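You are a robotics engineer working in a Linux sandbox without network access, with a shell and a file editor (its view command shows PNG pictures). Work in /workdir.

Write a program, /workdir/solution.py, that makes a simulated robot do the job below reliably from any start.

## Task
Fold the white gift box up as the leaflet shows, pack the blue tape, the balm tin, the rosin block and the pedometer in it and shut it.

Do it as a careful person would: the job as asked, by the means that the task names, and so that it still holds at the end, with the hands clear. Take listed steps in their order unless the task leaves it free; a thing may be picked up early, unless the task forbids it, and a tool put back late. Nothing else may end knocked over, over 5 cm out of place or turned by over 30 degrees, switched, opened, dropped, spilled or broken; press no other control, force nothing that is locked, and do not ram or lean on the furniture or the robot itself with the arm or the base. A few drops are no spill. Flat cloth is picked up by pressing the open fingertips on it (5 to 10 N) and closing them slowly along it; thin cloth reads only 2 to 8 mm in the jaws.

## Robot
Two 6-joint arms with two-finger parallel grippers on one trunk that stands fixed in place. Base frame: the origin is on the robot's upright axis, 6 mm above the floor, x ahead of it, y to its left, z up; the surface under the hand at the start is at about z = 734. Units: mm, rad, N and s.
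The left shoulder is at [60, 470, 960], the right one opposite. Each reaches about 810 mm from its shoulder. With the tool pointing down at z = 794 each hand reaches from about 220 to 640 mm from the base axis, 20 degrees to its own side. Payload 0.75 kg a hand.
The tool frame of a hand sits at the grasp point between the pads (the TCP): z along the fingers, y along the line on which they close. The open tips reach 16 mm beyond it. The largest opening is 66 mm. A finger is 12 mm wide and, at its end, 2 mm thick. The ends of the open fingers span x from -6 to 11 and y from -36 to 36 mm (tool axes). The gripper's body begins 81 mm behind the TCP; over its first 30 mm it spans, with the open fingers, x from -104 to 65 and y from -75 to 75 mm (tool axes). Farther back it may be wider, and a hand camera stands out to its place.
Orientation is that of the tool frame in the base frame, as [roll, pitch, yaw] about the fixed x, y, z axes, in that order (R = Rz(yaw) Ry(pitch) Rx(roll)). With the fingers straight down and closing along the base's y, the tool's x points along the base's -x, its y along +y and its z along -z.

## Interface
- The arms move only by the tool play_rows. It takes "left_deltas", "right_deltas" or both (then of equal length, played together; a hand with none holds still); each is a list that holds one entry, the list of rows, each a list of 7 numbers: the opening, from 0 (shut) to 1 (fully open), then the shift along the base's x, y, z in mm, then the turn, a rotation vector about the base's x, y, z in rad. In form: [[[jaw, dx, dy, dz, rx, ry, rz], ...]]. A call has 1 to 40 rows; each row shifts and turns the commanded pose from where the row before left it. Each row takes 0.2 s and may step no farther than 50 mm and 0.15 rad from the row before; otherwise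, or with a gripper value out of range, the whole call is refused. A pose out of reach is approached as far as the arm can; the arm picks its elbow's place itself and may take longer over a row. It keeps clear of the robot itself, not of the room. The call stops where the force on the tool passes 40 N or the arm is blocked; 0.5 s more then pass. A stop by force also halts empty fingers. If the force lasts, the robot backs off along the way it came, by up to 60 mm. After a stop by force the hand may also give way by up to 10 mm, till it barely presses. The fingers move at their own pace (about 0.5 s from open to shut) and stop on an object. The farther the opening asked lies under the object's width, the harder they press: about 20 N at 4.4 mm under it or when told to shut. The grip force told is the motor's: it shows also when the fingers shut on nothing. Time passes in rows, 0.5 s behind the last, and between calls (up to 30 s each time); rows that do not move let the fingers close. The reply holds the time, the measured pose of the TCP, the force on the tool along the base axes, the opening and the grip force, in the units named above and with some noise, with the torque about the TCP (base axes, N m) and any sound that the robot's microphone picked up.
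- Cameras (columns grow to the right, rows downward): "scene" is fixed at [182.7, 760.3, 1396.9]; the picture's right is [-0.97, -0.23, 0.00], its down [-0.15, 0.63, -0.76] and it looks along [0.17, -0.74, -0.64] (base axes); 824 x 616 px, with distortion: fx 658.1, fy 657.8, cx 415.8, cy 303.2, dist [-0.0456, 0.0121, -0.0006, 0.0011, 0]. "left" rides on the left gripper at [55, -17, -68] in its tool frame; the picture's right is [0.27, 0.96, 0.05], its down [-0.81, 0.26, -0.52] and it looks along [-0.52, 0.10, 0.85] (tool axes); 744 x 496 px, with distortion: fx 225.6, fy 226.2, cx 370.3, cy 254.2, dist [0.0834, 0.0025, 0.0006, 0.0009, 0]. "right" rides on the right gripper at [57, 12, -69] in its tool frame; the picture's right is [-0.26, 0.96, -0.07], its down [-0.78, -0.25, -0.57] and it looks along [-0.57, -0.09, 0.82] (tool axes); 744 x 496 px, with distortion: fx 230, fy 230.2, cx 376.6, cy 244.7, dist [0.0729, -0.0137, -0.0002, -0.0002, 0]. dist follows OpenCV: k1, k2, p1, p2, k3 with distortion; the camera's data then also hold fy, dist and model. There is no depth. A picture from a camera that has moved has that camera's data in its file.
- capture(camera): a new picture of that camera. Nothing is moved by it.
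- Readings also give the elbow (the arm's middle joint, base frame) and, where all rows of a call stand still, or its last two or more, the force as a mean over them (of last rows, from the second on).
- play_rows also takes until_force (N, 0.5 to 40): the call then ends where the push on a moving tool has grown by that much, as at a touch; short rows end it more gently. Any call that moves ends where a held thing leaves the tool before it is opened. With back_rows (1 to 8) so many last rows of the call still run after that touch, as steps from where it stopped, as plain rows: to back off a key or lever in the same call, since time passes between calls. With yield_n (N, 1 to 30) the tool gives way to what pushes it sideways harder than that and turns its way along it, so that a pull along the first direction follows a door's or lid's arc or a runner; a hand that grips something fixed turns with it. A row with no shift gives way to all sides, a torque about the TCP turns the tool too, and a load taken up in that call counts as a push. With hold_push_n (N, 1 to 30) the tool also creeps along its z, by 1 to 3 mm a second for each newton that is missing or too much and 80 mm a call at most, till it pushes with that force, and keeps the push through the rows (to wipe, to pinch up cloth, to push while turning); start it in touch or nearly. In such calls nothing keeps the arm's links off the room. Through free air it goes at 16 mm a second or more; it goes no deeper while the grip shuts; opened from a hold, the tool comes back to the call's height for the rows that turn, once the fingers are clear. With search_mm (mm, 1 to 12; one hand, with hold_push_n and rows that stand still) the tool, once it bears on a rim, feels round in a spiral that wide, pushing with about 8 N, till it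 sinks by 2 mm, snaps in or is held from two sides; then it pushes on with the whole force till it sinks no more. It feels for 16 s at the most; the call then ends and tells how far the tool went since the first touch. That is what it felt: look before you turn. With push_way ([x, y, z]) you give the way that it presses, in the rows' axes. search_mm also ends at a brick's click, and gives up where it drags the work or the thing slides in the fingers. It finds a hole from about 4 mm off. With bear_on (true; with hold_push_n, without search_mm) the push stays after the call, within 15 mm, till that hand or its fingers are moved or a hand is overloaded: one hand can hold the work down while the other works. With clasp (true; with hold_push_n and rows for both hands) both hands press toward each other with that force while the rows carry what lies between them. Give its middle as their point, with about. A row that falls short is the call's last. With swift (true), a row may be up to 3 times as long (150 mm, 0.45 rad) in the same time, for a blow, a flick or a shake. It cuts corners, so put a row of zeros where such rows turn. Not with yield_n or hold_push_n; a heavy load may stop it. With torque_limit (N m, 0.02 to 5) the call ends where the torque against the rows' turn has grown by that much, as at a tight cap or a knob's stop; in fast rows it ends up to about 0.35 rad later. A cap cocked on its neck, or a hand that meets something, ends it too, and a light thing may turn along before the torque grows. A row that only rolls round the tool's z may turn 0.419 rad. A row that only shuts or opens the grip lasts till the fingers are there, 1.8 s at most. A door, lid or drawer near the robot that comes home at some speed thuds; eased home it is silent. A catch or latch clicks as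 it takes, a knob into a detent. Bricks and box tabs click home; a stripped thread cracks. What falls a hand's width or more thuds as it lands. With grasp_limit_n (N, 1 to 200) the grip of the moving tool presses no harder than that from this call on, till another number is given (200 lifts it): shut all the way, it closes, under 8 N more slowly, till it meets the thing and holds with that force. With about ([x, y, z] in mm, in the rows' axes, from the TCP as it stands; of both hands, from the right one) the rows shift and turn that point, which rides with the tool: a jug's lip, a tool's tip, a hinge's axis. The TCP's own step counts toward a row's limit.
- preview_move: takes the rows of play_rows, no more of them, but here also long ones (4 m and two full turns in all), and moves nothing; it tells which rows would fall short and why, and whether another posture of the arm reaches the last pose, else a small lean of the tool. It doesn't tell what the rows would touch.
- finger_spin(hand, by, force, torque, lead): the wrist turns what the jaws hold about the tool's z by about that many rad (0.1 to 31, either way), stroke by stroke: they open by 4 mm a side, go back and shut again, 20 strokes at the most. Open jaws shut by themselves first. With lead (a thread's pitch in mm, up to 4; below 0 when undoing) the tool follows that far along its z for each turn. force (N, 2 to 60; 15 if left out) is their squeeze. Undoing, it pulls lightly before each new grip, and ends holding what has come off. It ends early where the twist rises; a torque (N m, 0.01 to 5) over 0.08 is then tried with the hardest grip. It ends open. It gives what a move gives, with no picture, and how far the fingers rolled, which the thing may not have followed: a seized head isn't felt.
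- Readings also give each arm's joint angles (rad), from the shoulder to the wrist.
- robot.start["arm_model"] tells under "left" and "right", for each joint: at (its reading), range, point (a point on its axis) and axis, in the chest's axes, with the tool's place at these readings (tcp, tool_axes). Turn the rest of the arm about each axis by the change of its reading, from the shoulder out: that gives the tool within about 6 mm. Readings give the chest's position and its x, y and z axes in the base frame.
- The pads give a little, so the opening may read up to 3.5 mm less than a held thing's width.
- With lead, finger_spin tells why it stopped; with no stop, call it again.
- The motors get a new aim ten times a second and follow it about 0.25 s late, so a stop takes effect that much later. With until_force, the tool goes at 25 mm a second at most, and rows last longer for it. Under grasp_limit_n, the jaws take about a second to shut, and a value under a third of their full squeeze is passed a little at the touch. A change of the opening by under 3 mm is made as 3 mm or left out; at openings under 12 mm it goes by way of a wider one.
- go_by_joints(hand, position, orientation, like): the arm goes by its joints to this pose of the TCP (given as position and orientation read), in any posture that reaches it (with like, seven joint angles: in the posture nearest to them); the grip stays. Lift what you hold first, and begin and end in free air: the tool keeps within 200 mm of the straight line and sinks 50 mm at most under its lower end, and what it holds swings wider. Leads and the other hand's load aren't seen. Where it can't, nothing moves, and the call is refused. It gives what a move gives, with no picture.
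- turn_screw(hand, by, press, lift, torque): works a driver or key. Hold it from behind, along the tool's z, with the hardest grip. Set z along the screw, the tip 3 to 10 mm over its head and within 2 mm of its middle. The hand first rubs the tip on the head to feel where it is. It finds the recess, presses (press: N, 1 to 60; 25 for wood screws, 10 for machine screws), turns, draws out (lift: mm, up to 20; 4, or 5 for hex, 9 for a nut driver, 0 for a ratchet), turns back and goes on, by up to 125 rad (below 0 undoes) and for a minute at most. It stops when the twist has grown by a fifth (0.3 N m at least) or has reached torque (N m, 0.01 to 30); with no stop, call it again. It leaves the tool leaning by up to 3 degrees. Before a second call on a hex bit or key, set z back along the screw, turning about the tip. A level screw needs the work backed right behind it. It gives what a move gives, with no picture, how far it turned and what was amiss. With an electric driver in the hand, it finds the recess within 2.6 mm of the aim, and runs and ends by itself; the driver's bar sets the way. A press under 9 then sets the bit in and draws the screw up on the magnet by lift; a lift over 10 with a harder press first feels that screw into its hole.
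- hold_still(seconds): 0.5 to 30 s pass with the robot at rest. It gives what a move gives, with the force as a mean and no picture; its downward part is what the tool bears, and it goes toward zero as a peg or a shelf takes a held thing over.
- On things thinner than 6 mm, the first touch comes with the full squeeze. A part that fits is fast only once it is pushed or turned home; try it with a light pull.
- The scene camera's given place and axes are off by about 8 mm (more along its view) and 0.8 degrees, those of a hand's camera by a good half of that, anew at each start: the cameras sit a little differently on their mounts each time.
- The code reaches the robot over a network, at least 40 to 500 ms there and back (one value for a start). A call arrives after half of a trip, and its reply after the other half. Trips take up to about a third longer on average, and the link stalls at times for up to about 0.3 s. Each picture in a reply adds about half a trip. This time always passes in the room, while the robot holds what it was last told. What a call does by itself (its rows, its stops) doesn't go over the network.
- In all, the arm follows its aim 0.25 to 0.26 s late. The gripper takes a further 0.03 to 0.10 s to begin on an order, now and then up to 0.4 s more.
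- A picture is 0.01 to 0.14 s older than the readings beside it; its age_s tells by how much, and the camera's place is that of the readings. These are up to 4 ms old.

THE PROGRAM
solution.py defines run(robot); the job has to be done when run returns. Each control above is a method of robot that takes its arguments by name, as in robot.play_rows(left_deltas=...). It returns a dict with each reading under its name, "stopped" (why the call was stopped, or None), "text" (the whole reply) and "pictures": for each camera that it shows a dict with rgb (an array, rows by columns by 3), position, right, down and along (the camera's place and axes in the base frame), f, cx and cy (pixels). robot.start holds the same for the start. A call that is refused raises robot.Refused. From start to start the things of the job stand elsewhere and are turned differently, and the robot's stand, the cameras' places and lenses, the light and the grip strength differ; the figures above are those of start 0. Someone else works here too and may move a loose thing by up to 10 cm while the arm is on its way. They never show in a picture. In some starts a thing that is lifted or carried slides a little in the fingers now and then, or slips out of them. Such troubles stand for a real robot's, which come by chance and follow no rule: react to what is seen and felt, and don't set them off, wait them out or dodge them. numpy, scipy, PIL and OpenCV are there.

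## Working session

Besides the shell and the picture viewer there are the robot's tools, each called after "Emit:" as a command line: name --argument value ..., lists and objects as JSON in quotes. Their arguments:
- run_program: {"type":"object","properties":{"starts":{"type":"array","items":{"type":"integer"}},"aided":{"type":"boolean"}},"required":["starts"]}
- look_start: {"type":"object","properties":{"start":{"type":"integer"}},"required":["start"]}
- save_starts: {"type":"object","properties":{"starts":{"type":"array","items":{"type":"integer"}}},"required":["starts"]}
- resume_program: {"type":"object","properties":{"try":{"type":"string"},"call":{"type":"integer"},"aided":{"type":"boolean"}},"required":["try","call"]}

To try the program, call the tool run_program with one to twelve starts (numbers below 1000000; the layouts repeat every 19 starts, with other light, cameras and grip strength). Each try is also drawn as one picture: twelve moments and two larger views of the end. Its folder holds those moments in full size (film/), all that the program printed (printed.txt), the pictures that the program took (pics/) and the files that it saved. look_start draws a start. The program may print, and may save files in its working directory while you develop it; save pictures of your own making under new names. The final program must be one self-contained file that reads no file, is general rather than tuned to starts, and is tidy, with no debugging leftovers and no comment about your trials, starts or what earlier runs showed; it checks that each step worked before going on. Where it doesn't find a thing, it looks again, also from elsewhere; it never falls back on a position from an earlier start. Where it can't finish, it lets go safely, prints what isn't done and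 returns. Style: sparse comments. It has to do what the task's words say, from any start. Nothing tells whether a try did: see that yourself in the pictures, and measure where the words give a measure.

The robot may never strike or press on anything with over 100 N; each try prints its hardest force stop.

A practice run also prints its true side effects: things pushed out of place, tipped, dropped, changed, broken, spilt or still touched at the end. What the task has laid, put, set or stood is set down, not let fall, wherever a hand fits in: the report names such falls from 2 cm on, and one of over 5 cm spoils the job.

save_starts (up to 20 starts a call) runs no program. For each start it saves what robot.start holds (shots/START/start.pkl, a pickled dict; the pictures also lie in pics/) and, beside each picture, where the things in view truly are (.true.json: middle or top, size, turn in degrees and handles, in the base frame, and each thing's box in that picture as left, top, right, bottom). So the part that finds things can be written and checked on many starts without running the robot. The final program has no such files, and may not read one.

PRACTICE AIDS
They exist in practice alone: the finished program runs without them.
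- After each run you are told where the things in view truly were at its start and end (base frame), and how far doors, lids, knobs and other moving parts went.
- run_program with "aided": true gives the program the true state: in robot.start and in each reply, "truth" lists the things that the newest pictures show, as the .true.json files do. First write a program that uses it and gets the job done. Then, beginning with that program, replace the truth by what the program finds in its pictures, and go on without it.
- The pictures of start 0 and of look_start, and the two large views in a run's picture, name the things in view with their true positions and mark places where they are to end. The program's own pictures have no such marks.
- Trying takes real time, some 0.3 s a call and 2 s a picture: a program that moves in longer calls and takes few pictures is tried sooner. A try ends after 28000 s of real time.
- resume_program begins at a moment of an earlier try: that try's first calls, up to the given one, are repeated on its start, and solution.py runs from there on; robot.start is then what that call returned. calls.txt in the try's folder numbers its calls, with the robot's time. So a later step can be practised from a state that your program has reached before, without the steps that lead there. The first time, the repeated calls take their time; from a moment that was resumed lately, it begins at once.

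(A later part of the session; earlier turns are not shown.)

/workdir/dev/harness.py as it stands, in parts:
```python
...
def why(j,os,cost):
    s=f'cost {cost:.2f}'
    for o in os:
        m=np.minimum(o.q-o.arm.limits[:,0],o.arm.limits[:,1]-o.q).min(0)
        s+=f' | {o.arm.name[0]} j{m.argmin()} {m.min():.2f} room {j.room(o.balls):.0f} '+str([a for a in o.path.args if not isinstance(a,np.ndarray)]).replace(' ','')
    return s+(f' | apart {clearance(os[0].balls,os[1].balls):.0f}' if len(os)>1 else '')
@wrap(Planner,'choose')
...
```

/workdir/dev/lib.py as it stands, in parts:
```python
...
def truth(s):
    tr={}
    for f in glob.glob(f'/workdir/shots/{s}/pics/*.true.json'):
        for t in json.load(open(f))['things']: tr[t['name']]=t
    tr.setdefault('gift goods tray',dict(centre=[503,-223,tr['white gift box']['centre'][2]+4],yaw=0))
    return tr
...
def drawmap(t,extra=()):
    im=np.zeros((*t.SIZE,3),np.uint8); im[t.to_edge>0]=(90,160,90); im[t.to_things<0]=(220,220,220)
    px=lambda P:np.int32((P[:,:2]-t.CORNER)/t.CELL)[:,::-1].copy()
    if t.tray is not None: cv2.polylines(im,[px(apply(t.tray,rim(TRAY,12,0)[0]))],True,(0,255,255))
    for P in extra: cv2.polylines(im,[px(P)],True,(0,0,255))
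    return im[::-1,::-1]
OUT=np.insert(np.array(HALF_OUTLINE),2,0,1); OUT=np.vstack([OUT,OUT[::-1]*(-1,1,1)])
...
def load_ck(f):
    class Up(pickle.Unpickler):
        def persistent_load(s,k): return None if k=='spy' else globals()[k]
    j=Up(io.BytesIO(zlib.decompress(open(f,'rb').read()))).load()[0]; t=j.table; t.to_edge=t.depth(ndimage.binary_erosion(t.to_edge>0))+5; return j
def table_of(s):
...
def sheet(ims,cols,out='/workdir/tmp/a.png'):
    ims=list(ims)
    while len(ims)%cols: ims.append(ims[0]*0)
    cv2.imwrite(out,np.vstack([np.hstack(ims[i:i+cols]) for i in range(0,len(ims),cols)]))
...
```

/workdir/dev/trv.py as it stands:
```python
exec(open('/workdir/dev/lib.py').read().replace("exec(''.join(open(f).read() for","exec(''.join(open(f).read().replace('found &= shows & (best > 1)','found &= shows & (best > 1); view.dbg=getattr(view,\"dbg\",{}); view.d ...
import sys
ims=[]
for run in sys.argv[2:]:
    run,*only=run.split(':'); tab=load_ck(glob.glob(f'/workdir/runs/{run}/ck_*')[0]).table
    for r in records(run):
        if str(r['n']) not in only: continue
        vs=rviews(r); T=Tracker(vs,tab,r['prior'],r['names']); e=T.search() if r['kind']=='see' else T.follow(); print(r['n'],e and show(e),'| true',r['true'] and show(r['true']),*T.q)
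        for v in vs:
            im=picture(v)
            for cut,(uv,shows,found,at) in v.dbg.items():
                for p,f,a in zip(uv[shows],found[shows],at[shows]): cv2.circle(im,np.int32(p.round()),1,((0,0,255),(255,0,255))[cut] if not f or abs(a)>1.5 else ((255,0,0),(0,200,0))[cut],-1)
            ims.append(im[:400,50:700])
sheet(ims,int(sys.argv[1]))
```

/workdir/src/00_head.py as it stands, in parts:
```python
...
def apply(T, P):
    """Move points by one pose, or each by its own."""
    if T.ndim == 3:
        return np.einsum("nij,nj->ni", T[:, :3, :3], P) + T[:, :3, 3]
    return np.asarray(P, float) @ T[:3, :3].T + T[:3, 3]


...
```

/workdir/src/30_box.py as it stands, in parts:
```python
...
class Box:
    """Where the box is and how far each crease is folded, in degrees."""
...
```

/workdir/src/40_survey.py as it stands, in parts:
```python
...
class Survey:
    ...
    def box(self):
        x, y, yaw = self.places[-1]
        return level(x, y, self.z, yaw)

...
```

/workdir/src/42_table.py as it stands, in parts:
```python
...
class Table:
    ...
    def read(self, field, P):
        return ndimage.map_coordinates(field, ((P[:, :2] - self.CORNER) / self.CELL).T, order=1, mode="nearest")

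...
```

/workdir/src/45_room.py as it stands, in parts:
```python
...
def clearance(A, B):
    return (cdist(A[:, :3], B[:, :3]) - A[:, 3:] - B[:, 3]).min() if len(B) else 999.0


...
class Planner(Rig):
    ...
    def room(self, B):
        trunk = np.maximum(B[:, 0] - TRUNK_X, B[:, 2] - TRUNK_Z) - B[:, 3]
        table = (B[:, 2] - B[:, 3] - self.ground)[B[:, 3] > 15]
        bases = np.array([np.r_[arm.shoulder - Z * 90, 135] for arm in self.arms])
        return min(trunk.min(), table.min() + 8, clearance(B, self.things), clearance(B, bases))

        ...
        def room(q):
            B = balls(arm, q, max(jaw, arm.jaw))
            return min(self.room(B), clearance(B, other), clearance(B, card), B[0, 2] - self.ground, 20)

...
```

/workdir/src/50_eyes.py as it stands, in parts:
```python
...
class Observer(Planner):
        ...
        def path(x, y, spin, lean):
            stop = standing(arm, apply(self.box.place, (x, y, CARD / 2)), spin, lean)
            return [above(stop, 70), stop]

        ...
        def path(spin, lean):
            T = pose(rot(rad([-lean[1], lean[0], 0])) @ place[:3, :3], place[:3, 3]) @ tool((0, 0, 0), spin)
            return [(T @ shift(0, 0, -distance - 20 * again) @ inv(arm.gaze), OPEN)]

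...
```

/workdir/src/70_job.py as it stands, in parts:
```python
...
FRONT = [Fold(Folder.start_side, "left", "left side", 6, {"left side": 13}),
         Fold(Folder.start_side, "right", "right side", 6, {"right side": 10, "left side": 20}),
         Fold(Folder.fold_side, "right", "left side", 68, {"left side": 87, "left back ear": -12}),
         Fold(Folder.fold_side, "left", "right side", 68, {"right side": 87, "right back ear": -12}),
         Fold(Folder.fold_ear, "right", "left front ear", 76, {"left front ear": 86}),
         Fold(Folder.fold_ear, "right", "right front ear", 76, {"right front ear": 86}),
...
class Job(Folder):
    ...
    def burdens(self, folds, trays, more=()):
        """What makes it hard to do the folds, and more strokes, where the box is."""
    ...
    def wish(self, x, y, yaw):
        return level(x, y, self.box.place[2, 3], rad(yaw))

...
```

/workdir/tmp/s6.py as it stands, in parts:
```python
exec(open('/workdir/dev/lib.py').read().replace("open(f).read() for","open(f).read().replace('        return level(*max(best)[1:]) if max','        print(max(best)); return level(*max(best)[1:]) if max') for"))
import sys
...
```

View /workdir/tmp/a.png

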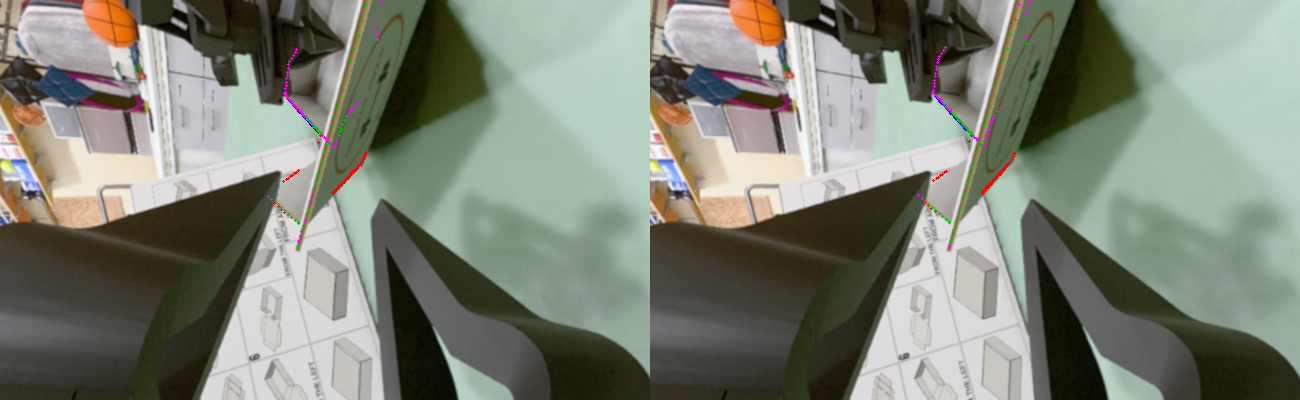

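```bash
cd /workdir && sed -i 's/; t=j.table; t.to_edge=t.depth(ndimage.binary_erosion(t.to_edge>0))+5; return j/; return j/' dev/lib.py && cat > tmp/s7.py <<'E'
exec(open('/workdir/dev/lib.py').read())
import sys
j=load_ck(sys.argv[1]); j.box=Box(j.box.place)
def why(j,os,cost):
    s=f'cost {cost:.2f}'
    for o in os:
        m=np.minimum(o.q-o.arm.limits[:,0],o.arm.limits[:,1]-o.q); i=m.min(1).argmin(); m=m.min(0)
        s+=f' | {o.arm.name[0]} j{m.argmin()} {m.min():.2f}@{i}/{len(o.q)} room {j.room(o.balls):.0f} '+str([a for a in o.path.args if not isinstance(a,np.ndarray)]).replace(' ','')
    return s+(f' | apart {clearance(os[0].balls,os[1].balls):.0f}' if len(os)>1 else '')
old=Job.weigh
def w(s,*l):
    r=old(s,*l); print('  ',r[0][0].path.func.__qualname__.split('.')[1],why(s,*r)); return r
Job.weigh=w
for p in sys.argv[2:]:
    x,y,a=map(float,p.split(',')); j.box=Box(j.wish(x,y,a)); print(p,np.round(list(j.burdens(FRONT,[j.tray])),1))
sheet([cv2.resize(drawmap(j.table,[apply(j.box.place,OUT)]),None,fx=2,fy=2)],1)
E
python3 tmp/s7.py runs/068_start22/ck_136.pkl 382,90,8 402,90,8
```

```text
   start_side cost 0.24 | l j1 0.09@1/15 room 89 [90,0] | r j1 0.26@1/2 room 23 [(-89,0),0,(20,0)] | apart 31
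   start_side cost 0.08 | r j1 0.25@1/15 room 16 [90,-15] | l j1 0.19@1/2 room 89 [(89,0),0,(0,0)] | apart 18
   fold_side cost 0.74 | r j4 0.10@1/21 room 12 [-90,-40,-25] | l j1 0.42@1/2 room 89 [(20,40),90,(0,0)] | apart 15
   fold_side cost 0.17 | l j1 0.29@1/21 room 58 [-90,-30,-25] | r j1 0.23@1/2 room 71 [(-20,-40),45,(20,0)] | apart 18
   fold_ear cost 0.08 | r j1 0.12@13/19 room 52 [-90,25,0] | l j4 0.19@1/2 room 66 [(0,40),0,(20,0)] | apart 20
   fold_ear cost 0.21 | r j1 0.12@1/19 room 42 [90,35,1] | l j1 0.48@1/2 room 73 [(0,20),0,(20,-50)] | apart 20
   start_front cost 0.24 | l j1 0.24@6/12 room 101 [(82.5,20,25),90,(20,0)] | r j1 0.29@1/2 room 44 [(0,-103),-45,(35,50)] | apart 33
   roll_front cost 0.74 | r j1 0.10@13/16 room 38 [-90,12] | l j4 0.45@1/2 room 73 [(0,60),0,(20,-50)] | apart 20
382,90,8 [ 0.6 22.1  0.2  0.1  0.7  0.2  0.1  0.2  0.2  0.7]
   start_side cost 1.76 | l j1 -0.00@1/15 room 89 [90,0] | r j1 0.23@1/2 room 42 [(-89,0),0,(20,0)] | apart 30
   start_side cost 0.11 | r j1 0.22@1/15 room 36 [90,-15] | l j1 0.25@1/2 room 73 [(89,0),0,(20,-50)] | apart 37
   fold_side cost 0.43 | r j4 0.13@1/21 room 32 [-90,-40,-25] | l j1 0.38@1/2 room 89 [(20,40),90,(0,0)] | apart 14
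   fold_side cost 0.17 | l j1 0.15@1/21 room 80 [-90,-15,-25] | r j4 0.15@1/2 room 52 [(0,-40),135,(35,0)] | apart 20
   fold_ear cost 0.18 | r j1 0.12@13/19 room 43 [-90,35,0] | l j1 0.42@1/2 room 89 [(0,40),0,(0,0)] | apart 19
   fold_ear cost 0.67 | r j1 0.04@1/19 room 42 [90,35,1] | l j1 0.45@1/2 room 73 [(0,20),0,(20,-50)] | apart 20
   start_front cost 0.24 | l j1 0.26@6/12 room 101 [(82.5,50,25),90,(20,0)] | r j1 0.26@1/2 room 44 [(0,-103),-45,(35,50)] | apart 48
   roll_front cost 1.06 | r j1 0.04@13/16 room 38 [-90,12] | l j4 0.48@1/2 room 73 [(0,60),0,(20,-50)] | apart 19
402,90,8 [ 0.8 11.   1.8  0.1  0.4  0.2  0.2  0.7  0.2  1.1]
```

View /workdir/tmp/a.png

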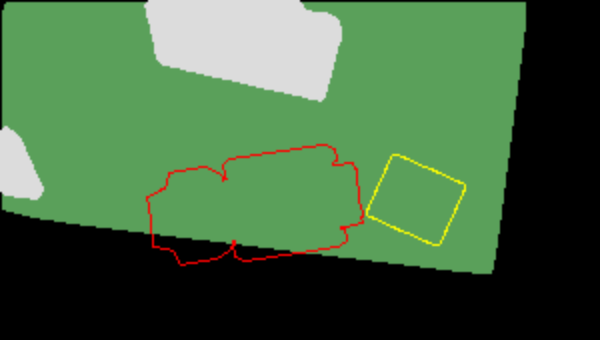

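Emit:
save_starts --starts '[100,101,102,103,104,105,106,107,108,109,110,111,112,113,114,115,116,117,118,119]'

```text
shots/100: start.pkl, pics/000_scene.true.json, pics/000_right.true.json, pics/000_left.true.json
shots/101: start.pkl, pics/000_scene.true.json, pics/000_right.true.json, pics/000_left.true.json
shots/102: start.pkl, pics/000_scene.true.json, pics/000_right.true.json, pics/000_left.true.json
shots/103: start.pkl, pics/000_scene.true.json, pics/000_right.true.json, pics/000_left.true.json
shots/104: start.pkl, pics/000_scene.true.json, pics/000_right.true.json, pics/000_left.true.json
shots/105: start.pkl, pics/000_scene.true.json, pics/000_right.true.json, pics/000_left.true.json
shots/106: start.pkl, pics/000_scene.true.json, pics/000_right.true.json, pics/000_left.true.json
shots/107: start.pkl, pics/000_scene.true.json, pics/000_right.true.json, pics/000_left.true.json
shots/108: start.pkl, pics/000_scene.true.json, pics/000_right.true.json, pics/000_left.true.json
shots/109: start.pkl, pics/000_scene.true.json, pics/000_right.true.json, pics/000_left.true.json
shots/110: start.pkl, pics/000_scene.true.json, pics/000_right.true.json, pics/000_left.true.json
shots/111: start.pkl, pics/000_scene.true.json, pics/000_right.true.json, pics/000_left.true.json
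shots/112: start.pkl, pics/000_scene.true.json, pics/000_right.true.json, pics/000_left.true.json
shots/113: start.pkl, pics/000_scene.true.json, pics/000_right.true.json, pics/000_left.true.json
shots/114: start.pkl, pics/000_scene.true.json, pics/000_right.true.json, pics/000_left.true.json
shots/115: start.pkl, pics/000_scene.true.json, pics/000_right.true.json, pics/000_left.true.json
shots/116: start.pkl, pics/000_scene.true.json, pics/000_right.true.json, pics/000_left.true.json
shots/117: start.pkl, pics/000_scene.true.json, pics/000_right.true.json, pics/000_left.true.json
shots/118: start.pkl, pics/000_scene.true.json, pics/000_right.true.json, pics/000_left.true.json
shots/119: start.pkl, pics/000_scene.true.json, pics/000_right.true.json, pics/000_left.true.json
```

```bash
cd /workdir && grep -v "^#[0-9]*       " runs/068_start25/log.txt | sed -n '/fold_front/,/fold_lid/p' | cut -c1-190 | grep -v "glance\| [0-9]*s$" | head -60
```

```text
#171 ######## fold_front
#176 gauge [-0.9  2.6] -0.4
#176 see (369,113,8) Rs=2 | err [2.6 0.2] 0.7 Ls+4 q 486 0 549
#176 >> [361,74,5 c1.0]
#176 ===== holds cost 0.00 | l j4 0.43 room 89 [(0,160),0,(0,0)] | r j1 0.23 room 89 [(0,-160),0,(0,0)] | apart 101
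#195 see (359,70,4) Rs=2 | err [ 3.1 -0.1] 0.7 Ls+3 q 509 0 579
#195 ===== start_side cost 0.44 | l j1 0.07 room 12 [90,0] | r j1 0.24 room 29 [(-89,0),45,(20,50)] | apart 22
#219 see (355,64,5) Ls=13 Rs=4 | err [ 3.5 -0.1] 0.7 Ls+6 q 514 0 563
#219 >> [368,54,9 c1.5]
#219 ===== holds cost 0.00 | l j2 0.31 room 75 [(0,280),0,(0,0)] | r j1 0.37 room 89 [(0,-160),0,(0,0)] | apart 263
#237 see (368,55,9) Ls=13 Rs=4 | err [ 3.7 -0.3] 0.7 Ls+6 F+3 q 445 0 517
#237 ===== start_side cost 0.39 | r j4 0.30 room 12 [90,-25] | l j1 0.34 room 40 [(89,0),45,(20,0)] | apart 29
#261 see (361,64,8) Ls=28 Rs=13 | err [ 3.5 -0.2] 0.6  q 426 21 498
#261 >> [375,64,12 c1.7]
#261 ===== holds cost 0.00 | l j2 0.28 room 68 [(0,280),0,(0,0)] | r j1 0.32 room 89 [(0,-160),0,(0,0)] | apart 275
#279 see (372,66,12) Ls=28 Rs=13 | err [3.8 0.1] 0.6  q 429 34 507
#279 >> [376,56,10 c1.7]
#279 ===== fold_side cost 0.58 | r j4 0.22 room 19 [-90,-40,-25] | l j1 0.39 room 71 [(20,40),90,(0,0)] | apart 14
#301 see (373,67,12) Ls=92 Rs=14 Lf=-31 Lb=-31 | err [ 3.7 -0.2] 0.7 Lf+142 q 525 104 595
#301 >> [376,107,10 c5.3]
#301 ===== holds cost 0.00 | l j4 0.43 room 89 [(0,160),0,(0,0)] | r j1 0.22 room 89 [(0,-160),0,(0,0)] | apart 102
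#320 see (375,107,11) Ls=92 Rs=14 Lf=-31 Lb=-31 | err [ 3.2 -0.2] 0.7 Lf+142 q 529 101 597
#320 >> [378,107,11 c5.1]
#320 ===== fold_side cost 1.49 | l j4 0.32 room 7 [-90,-40,-25] | r j1 0.12 room 71 [(-20,-20),-45,(20,0)] | apart 21
#348 see (368,99,11) Ls=92 Rs=86 Lf=-31 Rf=-10 Lb=-31 Rb=-10 | err [ 3.3 -0.1] 0.7 Lf+142 q 684 204 735
#348 >> [372,69,3 c0.4]
#348 ===== holds cost 0.00 | l j4 0.43 room 89 [(0,160),0,(0,0)] | r j1 0.24 room 89 [(0,-160),0,(0,0)] | apart 111
#369 see (372,64,2) Ls=92 Rs=86 Lf=-31 Rf=-10 Lb=-31 Rb=-10 lid=-2 | err [3.5 0.1] 0.7 Lf+142 q 630 190 666
#369 ===== fold_ear cost 0.03 | r j1 0.21 room 60 [-90,25,1] | l j1 0.44 room 73 [(0,20),0,(20,-50)] | apart 19
#388 see (368,68,2) Ls=92 Rs=80 Lf=-31 Rf=86 Lb=-31 Rb=-10 lid=-2 | err [ 3.2 -0.2] 0.8 Lf+144 q 601 198 645
#388 ===== straighten_side cost 0.26 | l j4 0.44 room 23 [-90,-30,-25] | r j1 0.23 room 71 [(0,-20),-90,(20,0)] | apart 13
#407 see (360,59,3) Ls=92 Rs=86 Lf=-31 Rf=86 Lb=-31 Rb=-10 lid=-2 | err [ 3.7 -0.1] 0.7 Lf+144 q 638 208 675
#407 ===== start_front cost 0.19 | l j1 0.27 room 31 [(82.5,50,25),90,(20,0)] | r j4 0.32 room 71 [(0,-103),-90,(20,0)] | apart 33
#431 see (359,55,2) Ls=92 Rs=86 Lf=-33 Rf=85 Lb=-31 Rb=-10 F=21 lid=-3 | err [3.2 0. ] 0.8 Lf+145 q 559 202 595
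#431 ===== roll_front cost 0.44 | r j1 0.17 room 42 [-90,0] | l j4 0.44 room 73 [(0,60),0,(20,-50)] | apart 20
#441    [ stopped in row 23 (right hand): the held thing left the tool; the commanded pose is now the measured one ]
#447    [ heard: click, click ]
#459 see (354,55,1) Ls=85 Rs=89 Lf=-62 Rf=90 Lb=-31 Rb=-10 F=89 T=82 I=97 lid=-2 | err [2.6 0.1] 0.5 Lf+174 Rf-5 q 593 173 642
#459 ######## fold_back
#459 >> [400,45,3 c3.7]
#459 ===== pinches cost 0.00 | r j1 0.23 room 103 [0,0]
#473 see (397,47,3) Ls=85 Rs=89 Lf=-62 Rf=90 Lb=-31 Rb=-10 F=89 T=82 I=97 lid=-3 | err [3.4 0.3] 0.7 Lf+152 B+3 q 580 176 631
#478 see (397,47,3) Ls=85 Rs=89 Lf=-62 Rf=90 Lb=-31 Rb=-10 F=89 T=82 I=97 lid=-3 | err [3.5 0.4] 0.8 Lf+152 B+3 q 579 183 627
#478 ===== fold_ear cost 0.40 | l j4 0.20 room 25 [90,25,0] | r j1 0.13 room 70 [(0,-20),90,(20,50)] | apart 15
#502 see (393,41,3) Ls=85 Rs=89 Lf=-62 Rf=90 Lb=86 Rb=-10 F=89 T=82 I=97 lid=-3 | err [3.8 0.7] 0.6 Lf+152 B+3 q 576 199 645
#502 ===== fold_ear cost 0.79 | l j4 0.09 room 15 [90,35,1] | r j1 0.25 room 75 [(0,-20),-135,(20,0)] | apart 16
#524 see (388,34,3) Ls=85 Rs=89 Lf=-62 Rf=90 Lb=86 Rb=88 F=89 T=82 I=97 lid=-3 | err [3.8 0.4] 0.7 Lf+152 B+3 q 570 201 633
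#524 >> [402,45,9 c2.3]
#524 ===== raise_lid cost 2.38 | r j4 0.32 room 43 [-20,-90,-25] | l j2 0.34 room 54 [35,90,0] | apart 47
#553 see (388,36,3) Ls=90 Rs=89 Lf=-68 Rf=90 Lb=84 Rb=87 F=89 T=82 I=97 B=43 lid=12 | err [4.  0.7] 0.8 Lf+157 q 528 220 576
#553 ######## fold_lid
```

```bash
cd /workdir && cat src/44_track.py; sed -n '/^PANELS\|^def panels\|^HALF/,$p' src/30_box.py | head -120
```

```text
# ---------------------------------------------------------------- tracking the box

def panel_edges():
    """Points around every panel, the ways along and out of it there, its number, and which lie on cut edges."""
    outlines = [np.insert(np.array(panel[3], float), 2, 0, 1) for panel in PANELS.values()]
    parts = [edge_points(zip(outline, np.roll(outline, -1, 0)), 4) for outline in outlines]
    P, along = map(np.vstack, zip(*parts))
    number = np.repeat(np.arange(len(parts)), [len(points) for points, _ in parts])
    return P, along, np.cross(along, Z), number, cKDTree(BLANK[0]).query(P)[0] < 2.5


*EDGES, PANEL_OF, CUT = panel_edges()
Match = namedtuple("Match", "camera cut found points normals pixels expected")


def edge_frames(box):
    return np.array([box.frame(name) for name in PANELS])[PANEL_OF]


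def render(view, frames):
    """The box's mask, its outline's points on the panels, and which cut edges face the camera."""
    P, _, outward = EDGES
    rays = unit(P + np.einsum("nji,nj->ni", frames[:, :3, :3], frames[:, :3, 3] - view.eye))
    facing = -(rays * outward).sum(1)
    outline = P + np.outer(np.sign(facing * rays[:, 2]), Z * CARD / 2)
    uv, mask = np.int32(view.pixels(apply(frames, outline)) * 8), np.zeros(view.light.shape, np.uint8)
    for number in range(len(PANELS)):
        cv2.fillPoly(mask, [uv[PANEL_OF == number]], 1, shift=3)
    return mask, outline, CUT & (facing > 0.3)


class Tracker:
    """Fits the folding box to pictures, by its outline against the table and by the brown of its cut edges."""

    def __init__(self, views, table, prior, names=()):
        self.views, self.prior, self.names = views, prior, names
        for view in views:
            warmth = cv2.GaussianBlur((view.colour[..., 0] - view.colour[..., 2]) / (view.light + 40), (0, 0), 0.8)
            view.brown = cv2.morphologyEx(warmth, cv2.MORPH_TOPHAT, np.ones((9, 9))) * (view.light > 50) * 30
            view.lines = cv2.GaussianBlur(np.clip(view.brown - 0.5, 0, 1), (0, 0), 1)
            view.card = (view.white & table.shows_in(view)).astype(np.float32) - view.table

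    def score(self, box):
        frames = edge_frames(box)
        total = -sum(min(abs(box.angles[name] - self.prior.angles[name]) * 3, 80) for name in PANELS)
        for view in self.views:
            mask, _, brown = render(view, frames)
            uv = view.pixels(apply(frames[brown], EDGES[0][brown]))
            uv = uv[np.unique(np.round(uv / 2) @ (1, 1j), return_index=True)[1]]
            total += cv2.mean(view.card, mask)[0] * cv2.countNonZero(mask) + 15 * np.nansum(sample(view.lines, uv))
        return total

    def climb(self, box, steps):
        moves = np.vstack([np.zeros(3), np.eye(3), -np.eye(3)])
        for step in steps:
            box = max((Box(box.place @ level(x, y, 0, yaw / 200), box.angles) for x, y, yaw in step * moves), key=self.score)
        return box

    def sweep(self, box):
        """Try each named crease at all its angles, and the lid's two creases together."""
        trials = [[{"top": t, name: t} if name == "inner" else {name: t} for t in range(-24 * ("side" not in name), 112, 3)]
                  for name in self.names if name != "top"]
        if "lid" in self.names:
            trials.insert(0, [{"back": back, "lid": lid} for back, lid in product(range(0, 91, 10), repeat=2)])
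        for changes in trials:
            box = max((box.folded(**change) for change in [{}, *changes]), key=self.score)
        return box

    def search(self):
        for steps in ((8, 8, 4, 4, 4, 2, 2, 2), np.repeat((32, 16, 8, 4, 2), 5)):
            box = self.prior
            for _ in range(2):
                box = self.sweep(self.climb(box, steps))
            box, outline, _, expected = self.refine(box, (6, 4, 3))
            if outline >= max(150, 0.8 * (expected - 20)):
                return box

    def follow(self):
        box, outline, cuts, expected = self.refine(self.prior, (16, 10, 6, 4, 3))
        return box if outline + cuts / 3 >= 0.5 * (expected - 20) else None

    def matches(self, camera, frames, reach):
        view = self.views[camera]
        mask, outline, brown = render(view, frames)
        M, k = inv(view.camera) @ frames, np.arange(-reach - 1, reach + 1.01, 0.5)
        for cut, P in enumerate((outline, EDGES[0])):
            uv, n = edge_normals(view, apply(M, P), *(apply(M, P + way) - apply(M, P) for way in EDGES[1:]))
            line = uv[:, None] + n[:, None] * k[:, None]
            if cut:
                shows, strength = brown, sample(view.brown, line)[:, 2:-2]
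            else:
                green, beyond = sample(view.green, line), sample(view.card, line[:, 2:-2] + 2.5 * n[:, None])
                strength = (green[:, 4:] - green[:, :-4]) * (green[:, :-4] < 0.6) * (beyond < -0.5) * 5
                shows = (sample(mask, uv + 2.5 * n) == 0) & (sample(view.light, line).min(1) > 45) & (abs(beyond[:, -1]) > 0.5)
            found, at, best = peaks(np.nan_to_num(strength), k[2:-2])
            found &= shows & (best > 1)
            yield Match(camera, cut, found, P[found], n[found], (uv + n * at[:, None])[found], shows.sum())

    def refine(self, box, reaches):
        """Fit place and angles. Also counts the outline and cut points that agree, and the outline points in view."""
        def posed(x):
            return Box(box.place @ level(*x[:2], 0, x[2]), {name: box.angles[name] + d for name, d in zip(PANELS, x[3:])})

        def misses(x):
            frames, flaws = edge_frames(posed(x)), x[3 + len(PANELS):].reshape(-1, 7)
            for match in matches:
                view, flaw = self.views[match.camera], flaws[match.camera]
                uv = view.project(apply(twist(flaw) @ inv(view.camera) @ frames[match.found], match.points))
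                yield ((uv - match.pixels) * match.normals).sum(1) + flaw[6] * (not match.cut)

        spread = np.r_[1, 1, 0.004, [2 if name in self.names else 0.5 for name in PANELS],
                       np.tile([0.0012] * 3 + [0.3] * 3 + [0.1], len(self.views))]
        x = np.zeros(len(spread))
        for reach in reaches:
            matches = [m for camera in range(len(self.views)) for m in self.matches(camera, edge_frames(posed(x)), reach)]
            x, *_ = solve(lambda x: np.concatenate(list(misses(x))), x, spread, max(reach / 5, 0.8), 2)
        agree = [(abs(r) < 1.5).sum() for r in misses(x)]
        return posed(x), sum(agree[::2]), sum(agree[1::2]), sum(match.expected for match in matches[::2])
HALF_OUTLINE = [
    (0, -187.3), (27.2, -187.3), (29.2, -190.4), (60.4, -190.4), (62.4, -187.3), (75.9, -187.3), (78.8, -141.5),
    (78.8, -134.5), (84.6, -134.5), (84.6, -143.2), (117.8, -143.2), (127.8, -122.7), (127.8, -83), (129.6, -83),
    (129.6, 83), (127.8, 83), (127.8, 118.8), (117.6, 138.9), (84.7, 138.9), (84.7, 135), (77.7, 135),
    (77.7, 140.9), (86.3, 143.1), (97.6, 151.7), (108.2, 167.8), (117.1, 184.7), (117.1, 275.8), (78, 291.2),
    (77.8, 298), (72.3, 298), (60.6, 337.7), (0, 337.7)]
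HALF_SLOT = [(26.6, -82), (26.6, -77.8), (63, -77.8), (63, -82), (26.6, -82)]

# Panel: its parent, a point on its crease, the way it lies from there, and its outline.
PANELS = {"floor": (None, (0, 0), (0, 1), [(81.5, -86.6), (81.5, 86.6)]),
          "front": ("floor", (0, -86.6), (0, -1), [(83, -134.6), (83, -86.6)]),
          "top": ("front", (0, -134.6), (0, -1), [(78.8, -141.5), (78.8, -134.6)]),
          "inner": ("top", (0, -141.5), (0, -1), [(75.9, -187.3), (78.8, -141.5)]),
          "back": ("floor", (0, 86.6), (0, 1), [(81.5, 86.6), (81.5, 134.4)]),
          "lid": ("back", (0, 134.4), (0, 1), [(77.6, 134.4), (77.6, 297.5)]),
          "flap": ("lid", (0, 297.5), (0, 1), [(72.3, 297.5), (60.6, 337.7)])}
for *_, half in PANELS.values():
    half += [(-x, y) for x, y in half[::-1]]
for hand, s in zip(HANDS, (-1, 1)):
    for name, parent, (x, y), (u, v), outline in (
            ("side", "floor", (81.5, 0), (1, 0), [(81.5, -83), (129.6, -83), (129.6, 83), (81.5, 83)]),
            ("front ear", hand + " side", (106, -83.1), (0, -1), [(84.6, -83)] + HALF_OUTLINE[9:13]),
            ("back ear", hand + " side", (106, 83.2), (0, 1), HALF_OUTLINE[15:19] + [(84.7, 83)]),
            ("wing", "lid", (77.6, 230), (1, 0), HALF_OUTLINE[21:28])):
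        PANELS[f"{hand} {name}"] = parent, (s * x, y), (s * u, v), [(s * x, y) for x, y in outline[::s]]


def grid(outline):
    outline = np.array(outline, float)
    rim = np.vstack([np.linspace(a, b, int(norm(b - a) / 14) + 2) for a, b in zip(outline, np.roll(outline, 1, 0))])
    rings = np.linspace(0, 1, int(np.ptp(outline, axis=0).min() / 30) + 2)[1:]
    return np.insert(np.vstack([rim.mean(0) + (rim - rim.mean(0)) * k for k in rings]), 2, 0, 1)


GRIDS = {name: grid(panel[3]) for name, panel in PANELS.items()}


def crease(name):
    """Frame on a panel's crease in the flat blank: x points away from the panel, z up."""
    _, point, way, _ = PANELS[name]
    return level(*point, 0, np.arctan2(-way[1], -way[0]))


class Box:
    """Where the box is and how far each crease is folded, in degrees."""

    def __init__(self, place, angles=None):
        self.place = place
        self.angles = dict(angles or dict.fromkeys(PANELS, 0.0))

    def frame(self, name):
        """Takes a panel's points from the flat blank to where they are now."""
        parent, point, way, _ = PANELS[name]
        if parent is None:
            return self.place
        return self.frame(parent) @ turn(vec(*point, 0), (way[1], -way[0], 0), self.angles[name])

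    def folded(self, **angles):
        return Box(self.place, {**self.angles, **angles})

    def crease(self, name):
        return self.frame(PANELS[name][0]) @ crease(name)

    def balls(self, names=PANELS):
        P = np.vstack([apply(self.frame(name), GRIDS[name]) for name in names])
        return np.c_[P, np.full(len(P), 3.0)]


def blank_edges():
    lines = [np.insert(np.array(line, float), 2, CARD / 2, 1) for line in (HALF_OUTLINE, HALF_SLOT)]
    lines += [line[::-1] * [-1, 1, 1] for line in lines]
    P, along = edge_points([(a, b) for line in lines for a, b in zip(line, line[1:]) if norm(b - a) > 9], 2.5)
    return P, along, np.cross(along, Z)


BLANK = blank_edges()


def search_blank(view, camera, z, yaws, near=None):
    """The place on the plane at height z where the picture's edges best match the flat blank."""
    cell, half = 4.0, 90
    xs, ys = np.meshgrid(np.arange(0, 900, cell), np.arange(-700, 900, cell), indexing="ij")
    top = sample(view.red, view.project(apply(inv(camera), np.stack([xs, ys, xs * 0 + z], -1))))
    top = np.log(np.where(top > 40, top, np.nan))
    slope = np.nan_to_num(np.stack(np.gradient(top), -1))
    slope = cv2.GaussianBlur((slope / np.hypot(norm(slope), 0.12)[..., None]).astype(np.float32), (0, 0), 2)
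    slope = cv2.copyMakeBorder(slope, half, half, half, half, cv2.BORDER_CONSTANT)
    allowed = True if near is None else np.hypot(xs - near[0], ys - near[1]) < 130
    best = []
    for yaw in yaws:
        R = rot(Z * yaw)
        shape = np.zeros((2 * half + 1, 2 * half + 1, 2), np.float32)
        i, j = np.round(BLANK[0] @ R.T / cell).astype(int).T[:2] + half
        np.add.at(shape, (i, j), -(BLANK[2] @ R.T)[:, :2])
        score = cv2.matchTemplate(slope, shape, cv2.TM_CCORR) * allowed
        k = score.argmax()
        best.append((score.flat[k], xs.flat[k], ys.flat[k], z, yaw))
    return level(*max(best)[1:])


def fit_blank(view, T, reaches=(20, 14, 9, 6, 4, 3, 2)):
    """The flat blank's pose in the camera and the weights of that fit, or None where it does not match."""
    T, weights, ok = fit_edges(view, view.red, T, BLANK, reaches, vec(0.05, 0.05, 0.05, 20, 20, 20), darkest=35)
    if ok.sum() < 200:
        return None
    uv = view.project(apply(T, BLANK[0]))
    lit = sample(cv2.erode(view.red, np.ones((7, 7))), uv) > 45
    return (T, weights) if (ok & lit).sum() > 0.6 * lit.sum() else None
```

```bash
cd /workdir && python3 - <<'E'
exec(open('/workdir/dev/lib.py').read())
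for s in range(100,120):
    a,b=truth(s),truth(s%19)
    f=lambda t:np.r_[t['white gift box']['centre'][:2],t['white gift box']['yaw']]
    if abs(f(a)-f(b)).max()>2: print(s,s%19,f(a),f(b))
E
python3 dev/trv.py 2 068_start25:301
```

```text
105 10 [488. 232. -11.] [376. 146. -11.]
301 Ls=92 Rs=14 Lf=111 Lb=-31 Rb=2 B=2 lid=-2 | true Ls=92 Rs=14 Lf=-31 Lb=-31 525 104 595
```

View /workdir/tmp/a.png

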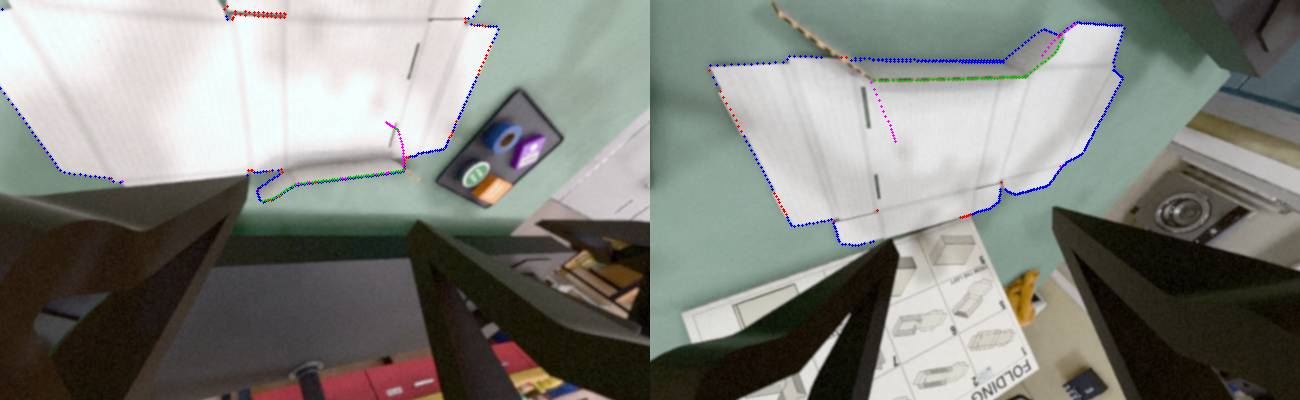

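```bash
cd /workdir && sed -n '/#29[0-9] /,/#38[0-9] see/p' runs/068_start32/log.txt | awk -F'[# ]' '$2>=345 || /see|=====/' | cut -c1-200 | head -60; echo; sed -n '/roll_front/,/see/p' runs/068_start31/log.txt | cut -c1-200
```

```text
#301 see (360,76,10) Ls=87 Rs=79 Lf=86 Rf=88 Lb=-28 Rb=-13 lid=-2 | err [2.5 0.8] 0.1  q 517 196 549
#301 ===== straighten_side cost 0.09 | l j1 0.47 room 121 [-90,-15,-25] | r j1 0.26 room 70 [(-20,-20),-135,(20,0)] | apart 15
#321 see (354,68,11) Ls=87 Rs=87 Lf=86 Rf=88 Lb=-28 Rb=-13 lid=-2 | err [2.6 0.6] -0.0  q 541 206 585
#321 ===== start_front cost 0.24 | l j1 0.26 room 101 [(82.5,20,25),90,(20,0)] | r j1 0.36 room 44 [(0,-103),-45,(35,50)] | apart 33
#346 see (357,68,10) Ls=87 Rs=87 Lf=85 Rf=87 Lb=-28 Rb=-13 F=20 | err [2.5 0.6] 0.1  q 573 217 612
#346 ===== roll_front cost 0.38 | r j1 0.11 room 40 [-90,0] | l j4 0.41 room 73 [(0,60),0,(20,-50)] | apart 21
#348   glance (357,68,10) Ls=87 Rs=87 Lf=85 Rf=87 Lb=-28 Rb=-13 F=20 | err [2.6 1. ] 0.2  q 279 112 296
#349         l(0,55,13.5)e(-1,0,0)w0F(0,-0,-0)7
#350         l(1,55,3.2)e(-1,1,-0)w0F(-0,-0,-19)27
#351         l(0,55,3.2)e(-1,1,-0)w0F(-0,-0,-19)27
#352   glance (357,68,10) Ls=87 Rs=87 Lf=85 Rf=87 Lb=-28 Rb=-13 F=20 lid=-2 | err [4.1 1.1] 0.2  q 120 57 124
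#353         l(-1,55,3.2)e(-1,1,-0)w0F(-0,-0,-19)27 r(1,-197,30.1)e(1,-1,-0)w0F(-1,-0,-0)12
#354         l(-1,56,3.0)e(-1,2,-0)w0F(-1,-1,-19)25 r(-1,-91,88.2)e(-1,-15,81)w0F(-101,-47,-89)16
#355         l(-1,57,3.3)e(-1,2,0)w0F(-1,-2,-20)5 r(2,-68,46.2)e(2,8,39)w38F(-7,-65,-2)21
#355    [ stopped in row 19 (right hand): the force on the tool passed its limit at 40 N (the readings are from after the stop); the commanded pose is now the m ]
#356         l(-1,57,3.4)e(-0,-0,0)w0F(0,0,-0)4 r(-1,-172,22.9)e(-1,24,-59)w0F(-42,-127,91)13
#357         l(-1,57,3.4)e(0,-0,0)w0F(0,0,-0)4 r(1,-197,86.6)e(1,-1,4)w0F(1,3,-5)9
#357 >> !#357 a move was cut short (stopped in row 19 (right hand): the force on the tool!
#357 trial > fold > stroke > perform > work > move > play > send
#358         l(-1,56,3.7)e(0,-0,0)w0F(-0,-2,-1)10 r(1,-197,86.6)e(1,-1,4)w0F(1,3,-5)8
#359         l(-0,57,70.3)e(0,1,-3)w0F(-1,0,3)9 r(1,-197,86.6)e(1,-1,4)w0F(1,3,-5)9
#361         r(0,-197,89.8)e(-0,0,3)w0F(1,2,-3)16
#362         r(-1,-197,97.6)e(-1,-0,3)w0F(1,3,-3)17
#368 see (357,70,11) Ls=87 Rs=87 Lf=86 Rf=88 Lb=-28 Rb=-13 F=50 T=38 lid=-3 | err [2.8 0.7] 0.2 F+16 T-36 q 494 227 585
#368 ===== roll_front cost 0.40 | r j1 0.10 room 94 [-90,0] | l j4 0.41 room 73 [(0,60),0,(20,-50)] | apart 20
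#370   glance (357,70,11) Ls=87 Rs=87 Lf=86 Rf=88 Lb=-28 Rb=-13 F=50 T=2 | err [2.8 1. ] 0.1 F+16 lid-3 q 212 110 253
#371         l(0,55,12.6)e(-1,0,-1)w0F(1,0,0)7
#372         l(1,55,3.2)e(-1,0,-0)w0F(-0,-1,-19)24
#373         l(0,55,3.2)e(-1,0,-0)w0F(-0,-1,-19)25
#374   glance (357,70,11) Ls=87 Rs=87 Lf=86 Rf=88 Lb=-28 Rb=-13 F=50 T=38 lid=-3 | err [3.8 1.7] 0.2 F+17 T-35 q 71 60 154
#375         l(-1,55,3.2)e(-1,0,-0)w0F(-0,-1,-19)26 r(-1,-146,103.3)e(-1,-0,0)w0F(-0,-1,-0)6
#376         l(-0,55,3.0)e(-0,1,-0)w0F(-0,-1,-19)24 r(0,-62,54.5)e(0,14,47)w41F(-6,-68,-8)39
#377         l(-0,55,3.5)e(-1,1,0)w0F(0,-1,-20)5 r(-0,-62,54.3)e(-0,14,47)w38F(-5,-64,-8)17
#377    [ stopped in row 2 (right hand): the force on the tool passed its limit at 40 N (the readings are from after the stop); the commanded pose is now the me ]
#378         l(-0,55,3.5)e(0,0,0)w0F(-0,-0,-0)6 r(-0,-147,150.7)e(-0,-2,-5)w0F(0,-1,2)8
#379         l(-0,55,3.5)e(0,0,0)w0F(-0,-0,-0)4 r(-0,-147,150.7)e(-0,-2,-5)w0F(0,-1,2)10
#379 >> !#379 a move was cut short (stopped in row 2 (right hand): the force on the tool !
#379 trial > fold > stroke > perform > work > move > play > send
#380         l(-0,55,3.6)e(-0,-0,0)w0F(0,-0,-0)2 r(-0,-147,150.7)e(-0,-2,-5)w0F(0,-1,2)9
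#381         l(-2,56,69.5)e(-2,1,-4)w0F(-1,1,5)9 r(-0,-147,150.7)e(-0,-2,-5)w0F(0,-1,2)9
#383         r(-0,-149,147.5)e(-0,-1,-3)w0F(0,-1,1)5
#384         r(-0,-150,148.1)e(0,-2,-4)w0F(0,-0,2)9
#390 see (357,70,11) Ls=90 Rs=87 Lf=87 Rf=88 Lb=-27 Rb=-13 F=50 T=56 lid=-2 | err [3.  0.3] 0.1 Lf-28 T-25 I+28 q 606 225 667
#390 ===== fold_ear cost 0.03 | r j1 0.21 room 67 [-90,25,0] | l j4 0.44 room 73 [(0,40),0,(20,-50)] | apart 33
#392   glance (357,70,11) Ls=90 Rs=87 Lf=87 Rf=88 Lb=-28 Rb=-13 F=50 T=56 lid=-2 | err [3.2 0.5] 0.1 Lf-28 T-24 I+28 q 255 109 272
#393         l(1,34,13.2)e(0,0,-0)w0F(1,0,-0)7
#394         l(2,35,3.1)e(1,1,-0)w0F(-1,-1,-19)24
#395         l(2,35,3.1)e(1,1,-0)w0F(-0,-1,-19)24
#396   glance (357,70,11) Ls=90 Rs=87 Lf=87 Rf=88 Lb=-28 Rb=-13 F=50 T=56 lid=-2 | err [3.5 0.9] 0.1 Lf-28 T-25 I+27 q 118 28 133
#397         l(2,36,3.0)e(1,2,-0)w0F(-1,-3,-20)25 r(-32,-133,23.2)e(2,-9,3)w37F(-0,14,-9)19
#398         l(2,36,3.0)e(1,3,-0)w0F(-1,-4,-21)22 r(-28,-133,21.8)e(6,-9,2)w36F(-3,11,-5)27
#399         l(2,36,3.0)e(1,3,-0)w0F(-1,-4,-21)25 r(-28,-133,21.7)e(6,-9,1)w36F(-3,11,-5)26
#400         l(2,36,3.0)e(1,3,-0)w0F(-1,-4,-21)26 r(-28,-133,21.6)e(6,-9,1)w36F(-3,12,-5)27
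#401         l(2,37,3.1)e(1,3,-0)w0F(-1,-5,-22)26 r(-41,-39,7.6)e(-4,8,1)w36F(1,-8,3)20
#403         l(2,37,3.1)e(1,3,-0)w0F(-1,-5,-22)26 r(-27,-108,69.1)e(-3,6,-3)w36F(1,-11,6)9
#405         l(1,35,63.7)e(1,1,0)w0F(-2,-3,-1)9
#411 see (354,75,11) Ls=83 Rs=80 Lf=92 Rf=88 Lb=-25 Rb=-13 F=16 T=70 lid=-2 | err [ 4.  -1.7] 0.1 Lf+3 Rf+3 Rb+3 F+7 T-36 I+37 q 493 219 601
#411 ===== straighten_side cost 0.16 | r j4 0.40 room 33 [-90,-30,-25] | l j4 0.44 room 73 [(0,40),0,(20,-50)] | apart 29
#413   glance (354,75,11) Ls=83 Rs=80 Lf=92 Rf=88 Lb=-28 Rb=-13 F=16 T=70 lid=-2 | err [ 3.7 -0.6] 0.1 Rb+3 F+5 T-37 I+36 q 266 117 294
#414         l(1,34,13.7)e(0,-0,0)w0F(0,-0,-1)6

#358 ===== roll_front cost 0.49 | r j1 0.13 room 42 [-90,0] | l j4 0.40 room 73 [(0,60),0,(20,-50)] | apart 19
#360   glance (351,73,3) Ls=87 Rs=88 Lf=85 Rf=87 Lb=-27 Rb=-13 F=21 | err [1.9 1.8] 0.1  q 262 123 300
#361         l(2,55,12.7)e(-0,-0,-1)w0F(0,2,2)8
#362         l(1,55,3.3)e(-1,1,0)w0F(1,0,-19)25
#363         l(0,55,3.2)e(-2,1,-0)w0F(1,1,-19)25
#364   glance (351,73,3) Ls=87 Rs=88 Lf=85 Rf=87 Lb=-27 Rb=-13 F=21 | err [2.6 2.7] 0.2  q 115 78 120
#365         l(-0,55,3.2)e(-2,1,-0)w0F(1,1,-19)26 r(0,-196,31.4)e(0,-0,-1)w0F(-1,-3,2)10
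#366         l(0,56,3.1)e(-1,2,-0)w0F(1,0,-20)26 r(1,-96,87.4)e(1,-20,80)w0F(-106,62,-115)13
#367         l(-0,56,3.1)e(-1,2,-0)w0F(1,0,-20)28 r(4,-72,15.4)e(4,4,8)w30F(-2,1,-6)19
#368         l(-0,56,3.1)e(-1,2,-0)w0F(1,-1,-20)27 r(5,-75,15.4)e(5,1,8)w22F(-3,4,-7)32
#369         l(-3,54,3.2)e(-4,0,-0)w0F(2,3,-19)21 r(-1,-85,17.0)e(-1,-2,10)w9F(1,-5,-8)33
#370         l(-3,54,3.2)e(-4,-0,-0)w0F(2,4,-18)22 r(-2,-85,16.6)e(-2,-2,10)w8F(1,-4,-8)30
#371         l(-3,54,3.1)e(-4,-0,-0)w0F(2,4,-18)21 r(-3,-86,15.9)e(-3,-3,9)w9F(3,-4,-8)18
#371    [ heard: click, click ]
#372         l(-3,53,3.2)e(-4,-1,-0)w0F(2,4,-18)23 r(-3,-86,15.6)e(-3,-3,9)w8F(1,-3,-9)30
#373         l(-3,53,3.2)e(-4,-1,-0)w0F(2,4,-18)22 r(-3,-86,15.0)e(-3,-3,8)w9F(3,-6,-6)15
#374         l(-3,54,3.0)e(-4,0,-0)w0F(2,3,-18)25 r(-2,-85,14.6)e(-2,-2,8)w8F(1,2,-6)13
#375         l(-3,54,3.2)e(-4,0,-0)w0F(2,4,-19)24 r(0,-84,14.7)e(0,-1,7)w30F(0,0,-4)10
#376         l(-3,54,3.2)e(-4,0,-0)w0F(2,4,-19)24 r(-0,-84,75.5)e(-0,-1,-1)w30F(-1,-1,2)8
#378         l(-1,53,62.9)e(-2,-1,-0)w0F(2,2,1)10
#383 see (345,74,2) Ls=90 Rs=89 Lf=90 Rf=90 Lb=-27 Rb=-13 F=90 T=80 I=99 | err [2.5 1.8] 0.1 Lf-9 Rf-5 q 618 178 653
```

```bash
cd /workdir && for r in runs/06[68]_start*; do echo "$r $(sed -n '/roll_front/,/see/p' $r/log.txt | grep -v glance | sed -n '6,8p' | sed 's/.* r(/r(/' | cut -c1-52 | tr '\n' '|')"; done; cat dev/exp.py | head -20; sed -n '353,356p' runs/068_start32/calls.txt | cut -c1-200
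```

```text
runs/066_start1 
runs/066_start15 r(-1,-198,27.9)e(-1,-1,-2)w0F(1,-1,2)11|r(1,-196,32.6)e(1,0,2)w0F(0,2,-2)8|r(0,-196,30.2)e(0,1,-0)w0F(-3,-4,2)10|
runs/066_start2 r(0,-197,30.2)e(0,-1,-2)w0F(-3,-2,3)11|r(1,-196,33.8)e(1,0,2)w0F(-1,0,-1)9|r(-1,-197,30.6)e(-1,-1,-2)w0F(1,0,1)11|
runs/066_start4 r(0,-196,31.0)e(0,0,2)w0F(0,2,-2)9|r(-1,-196,28.4)e(-1,0,-1)w0F(-0,-1,1)9|r(1,-197,28.1)e(1,-1,-1)w0F(-2,-2,1)5|
runs/066_start7 r(0,-196,32.0)e(0,0,-0)w0F(-0,-2,1)13|r(-0,-99,86.7)e(-0,-23,79)w0F(-103,57,-110)16|r(4,-73,13.8)e(4,3,6)w30F(-0,1,-5)31|
runs/066_start9 r(-2,-196,32.1)e(-2,0,-1)w0F(2,3,-1)13|r(-1,-196,32.3)e(-1,0,-0)w0F(0,-0,-0)13|r(-0,-99,86.9)e(-0,-23,80)w0F(-83,123,-149)15|
runs/068_start20 r(-2,-86,86.7)e(-2,-10,79)w0F(-101,-7,-116)14|r(4,-73,12.0)e(4,3,5)w31F(0,3,-5)20|r(7,-81,11.6)e(7,-5,4)w9F(-3,8,-6)14|
runs/068_start22 
runs/068_start24 r(-0,-91,87.9)e(-0,-15,81)w0F(-88,12,-118)14|r(2,-72,15.3)e(2,4,8)w30F(1,1,-6)23|r(3,-74,15.1)e(3,2,8)w22F(-0,3,-6)14|
runs/068_start25 r(-1,-196,33.1)e(-1,-0,-0)w0F(-1,-1,1)10|r(2,-90,88.7)e(2,-14,81)w0F(-113,2,-106)14|r(4,-73,16.7)e(4,3,9)w29F(-1,-12,2)3|
runs/068_start27 r(-1,-99,86.4)e(-1,-23,79)w0F(-16,345,-212)16|r(-0,-71,12.5)e(-0,5,5)w30F(0,-0,-3)12|r(3,-80,12.0)e(3,-3,5)w9F(-1,5,-5)11|
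runs/068_start29 r(-1,-197,29.6)e(-0,-0,-1)w0F(-0,-1,1)11|r(1,-99,87.1)e(1,-23,80)w0F(-61,252,-180)14|r(3,-71,14.1)e(3,5,7)w30F(0,1,-5)19|
runs/068_start30 r(-0,-196,32.9)e(-0,-1,-1)w0F(1,-0,-0)11|r(-1,-92,87.0)e(-1,-16,80)w0F(-34,259,-205)16|r(3,-72,16.1)e(3,4,9)w30F(-1,0,-5)27|
runs/068_start31 r(1,-96,87.4)e(1,-20,80)w0F(-106,62,-115)13|r(4,-72,15.4)e(4,4,8)w30F(-2,1,-6)19|r(5,-75,15.4)e(5,1,8)w22F(-3,4,-7)32|
runs/068_start32 r(-1,-91,88.2)e(-1,-15,81)w0F(-101,-47,-89)16|r(2,-68,46.2)e(2,8,39)w38F(-7,-65,-2)21|#355    [ stopped in row 19 (right hand): the force |
runs/068_start33 r(0,-194,32.7)e(0,2,0)w0F(-1,-2,2)7|r(-0,-196,32.5)e(-0,-0,-0)w0F(0,-0,-0)15|r(-2,-107,84.8)e(-2,-31,77)w0F(-59,167,-159)15|
runs/068_start35 r(-1,-102,85.3)e(-1,-26,78)w0F(-31,271,-201)14|r(2,-71,13.2)e(2,5,6)w30F(1,1,-5)23|r(2,-74,13.1)e(2,2,6)w22F(-0,3,-5)25|
runs/068_start37 r(-0,-197,27.5)e(-0,0,-1)w0F(1,0,0)12|r(-1,-99,86.7)e(-1,-23,79)w0F(5,355,-223)15|r(2,-72,15.6)e(2,4,8)w30F(1,2,-6)29|
def spy_on(j,only='B lid flap Lw Rw F'):
    play=j.play
    def p(*a,**k):
        play(*a,**k); T_(j,only)
    j.play=p
def T_(j,only='B lid flap Lw Rw F'):
    j.robot.capture(camera='scene'); j.robot.capture(camera='right')
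    b=true_box(j); log('   TRUE',b and (xyyaw(j.gauge@b.place),' '.join(f'{s}={b.angles[n]:.0f}'+'?'*(n not in b.seen) for n,s in SHORT.items() if s in only.split())))
def e1(j):
    j.observe(('back','lid')); spy_on(j)
    j.close_lid(*j.choose(*j.closings())); del j.play
    raise Failed('end')
def e2(j):
    j.observe(('back','lid')); spy_on(j)
    j.close_lid(*j.choose(*j.closings())); del j.play
    j.box = j.box.folded(back=88, lid=91, flap=90)
    j.observe(('back','lid')); j.dwell(30); T_(j); j.dwell(30); T_(j)
    raise Failed('end')
def e3(j):
    @wrap(Job,'close_lid')
353 951.7 s play_rows
354 960.3 s play_rows
355 964.6 s play_rows
356 973.3 s play_rows
```

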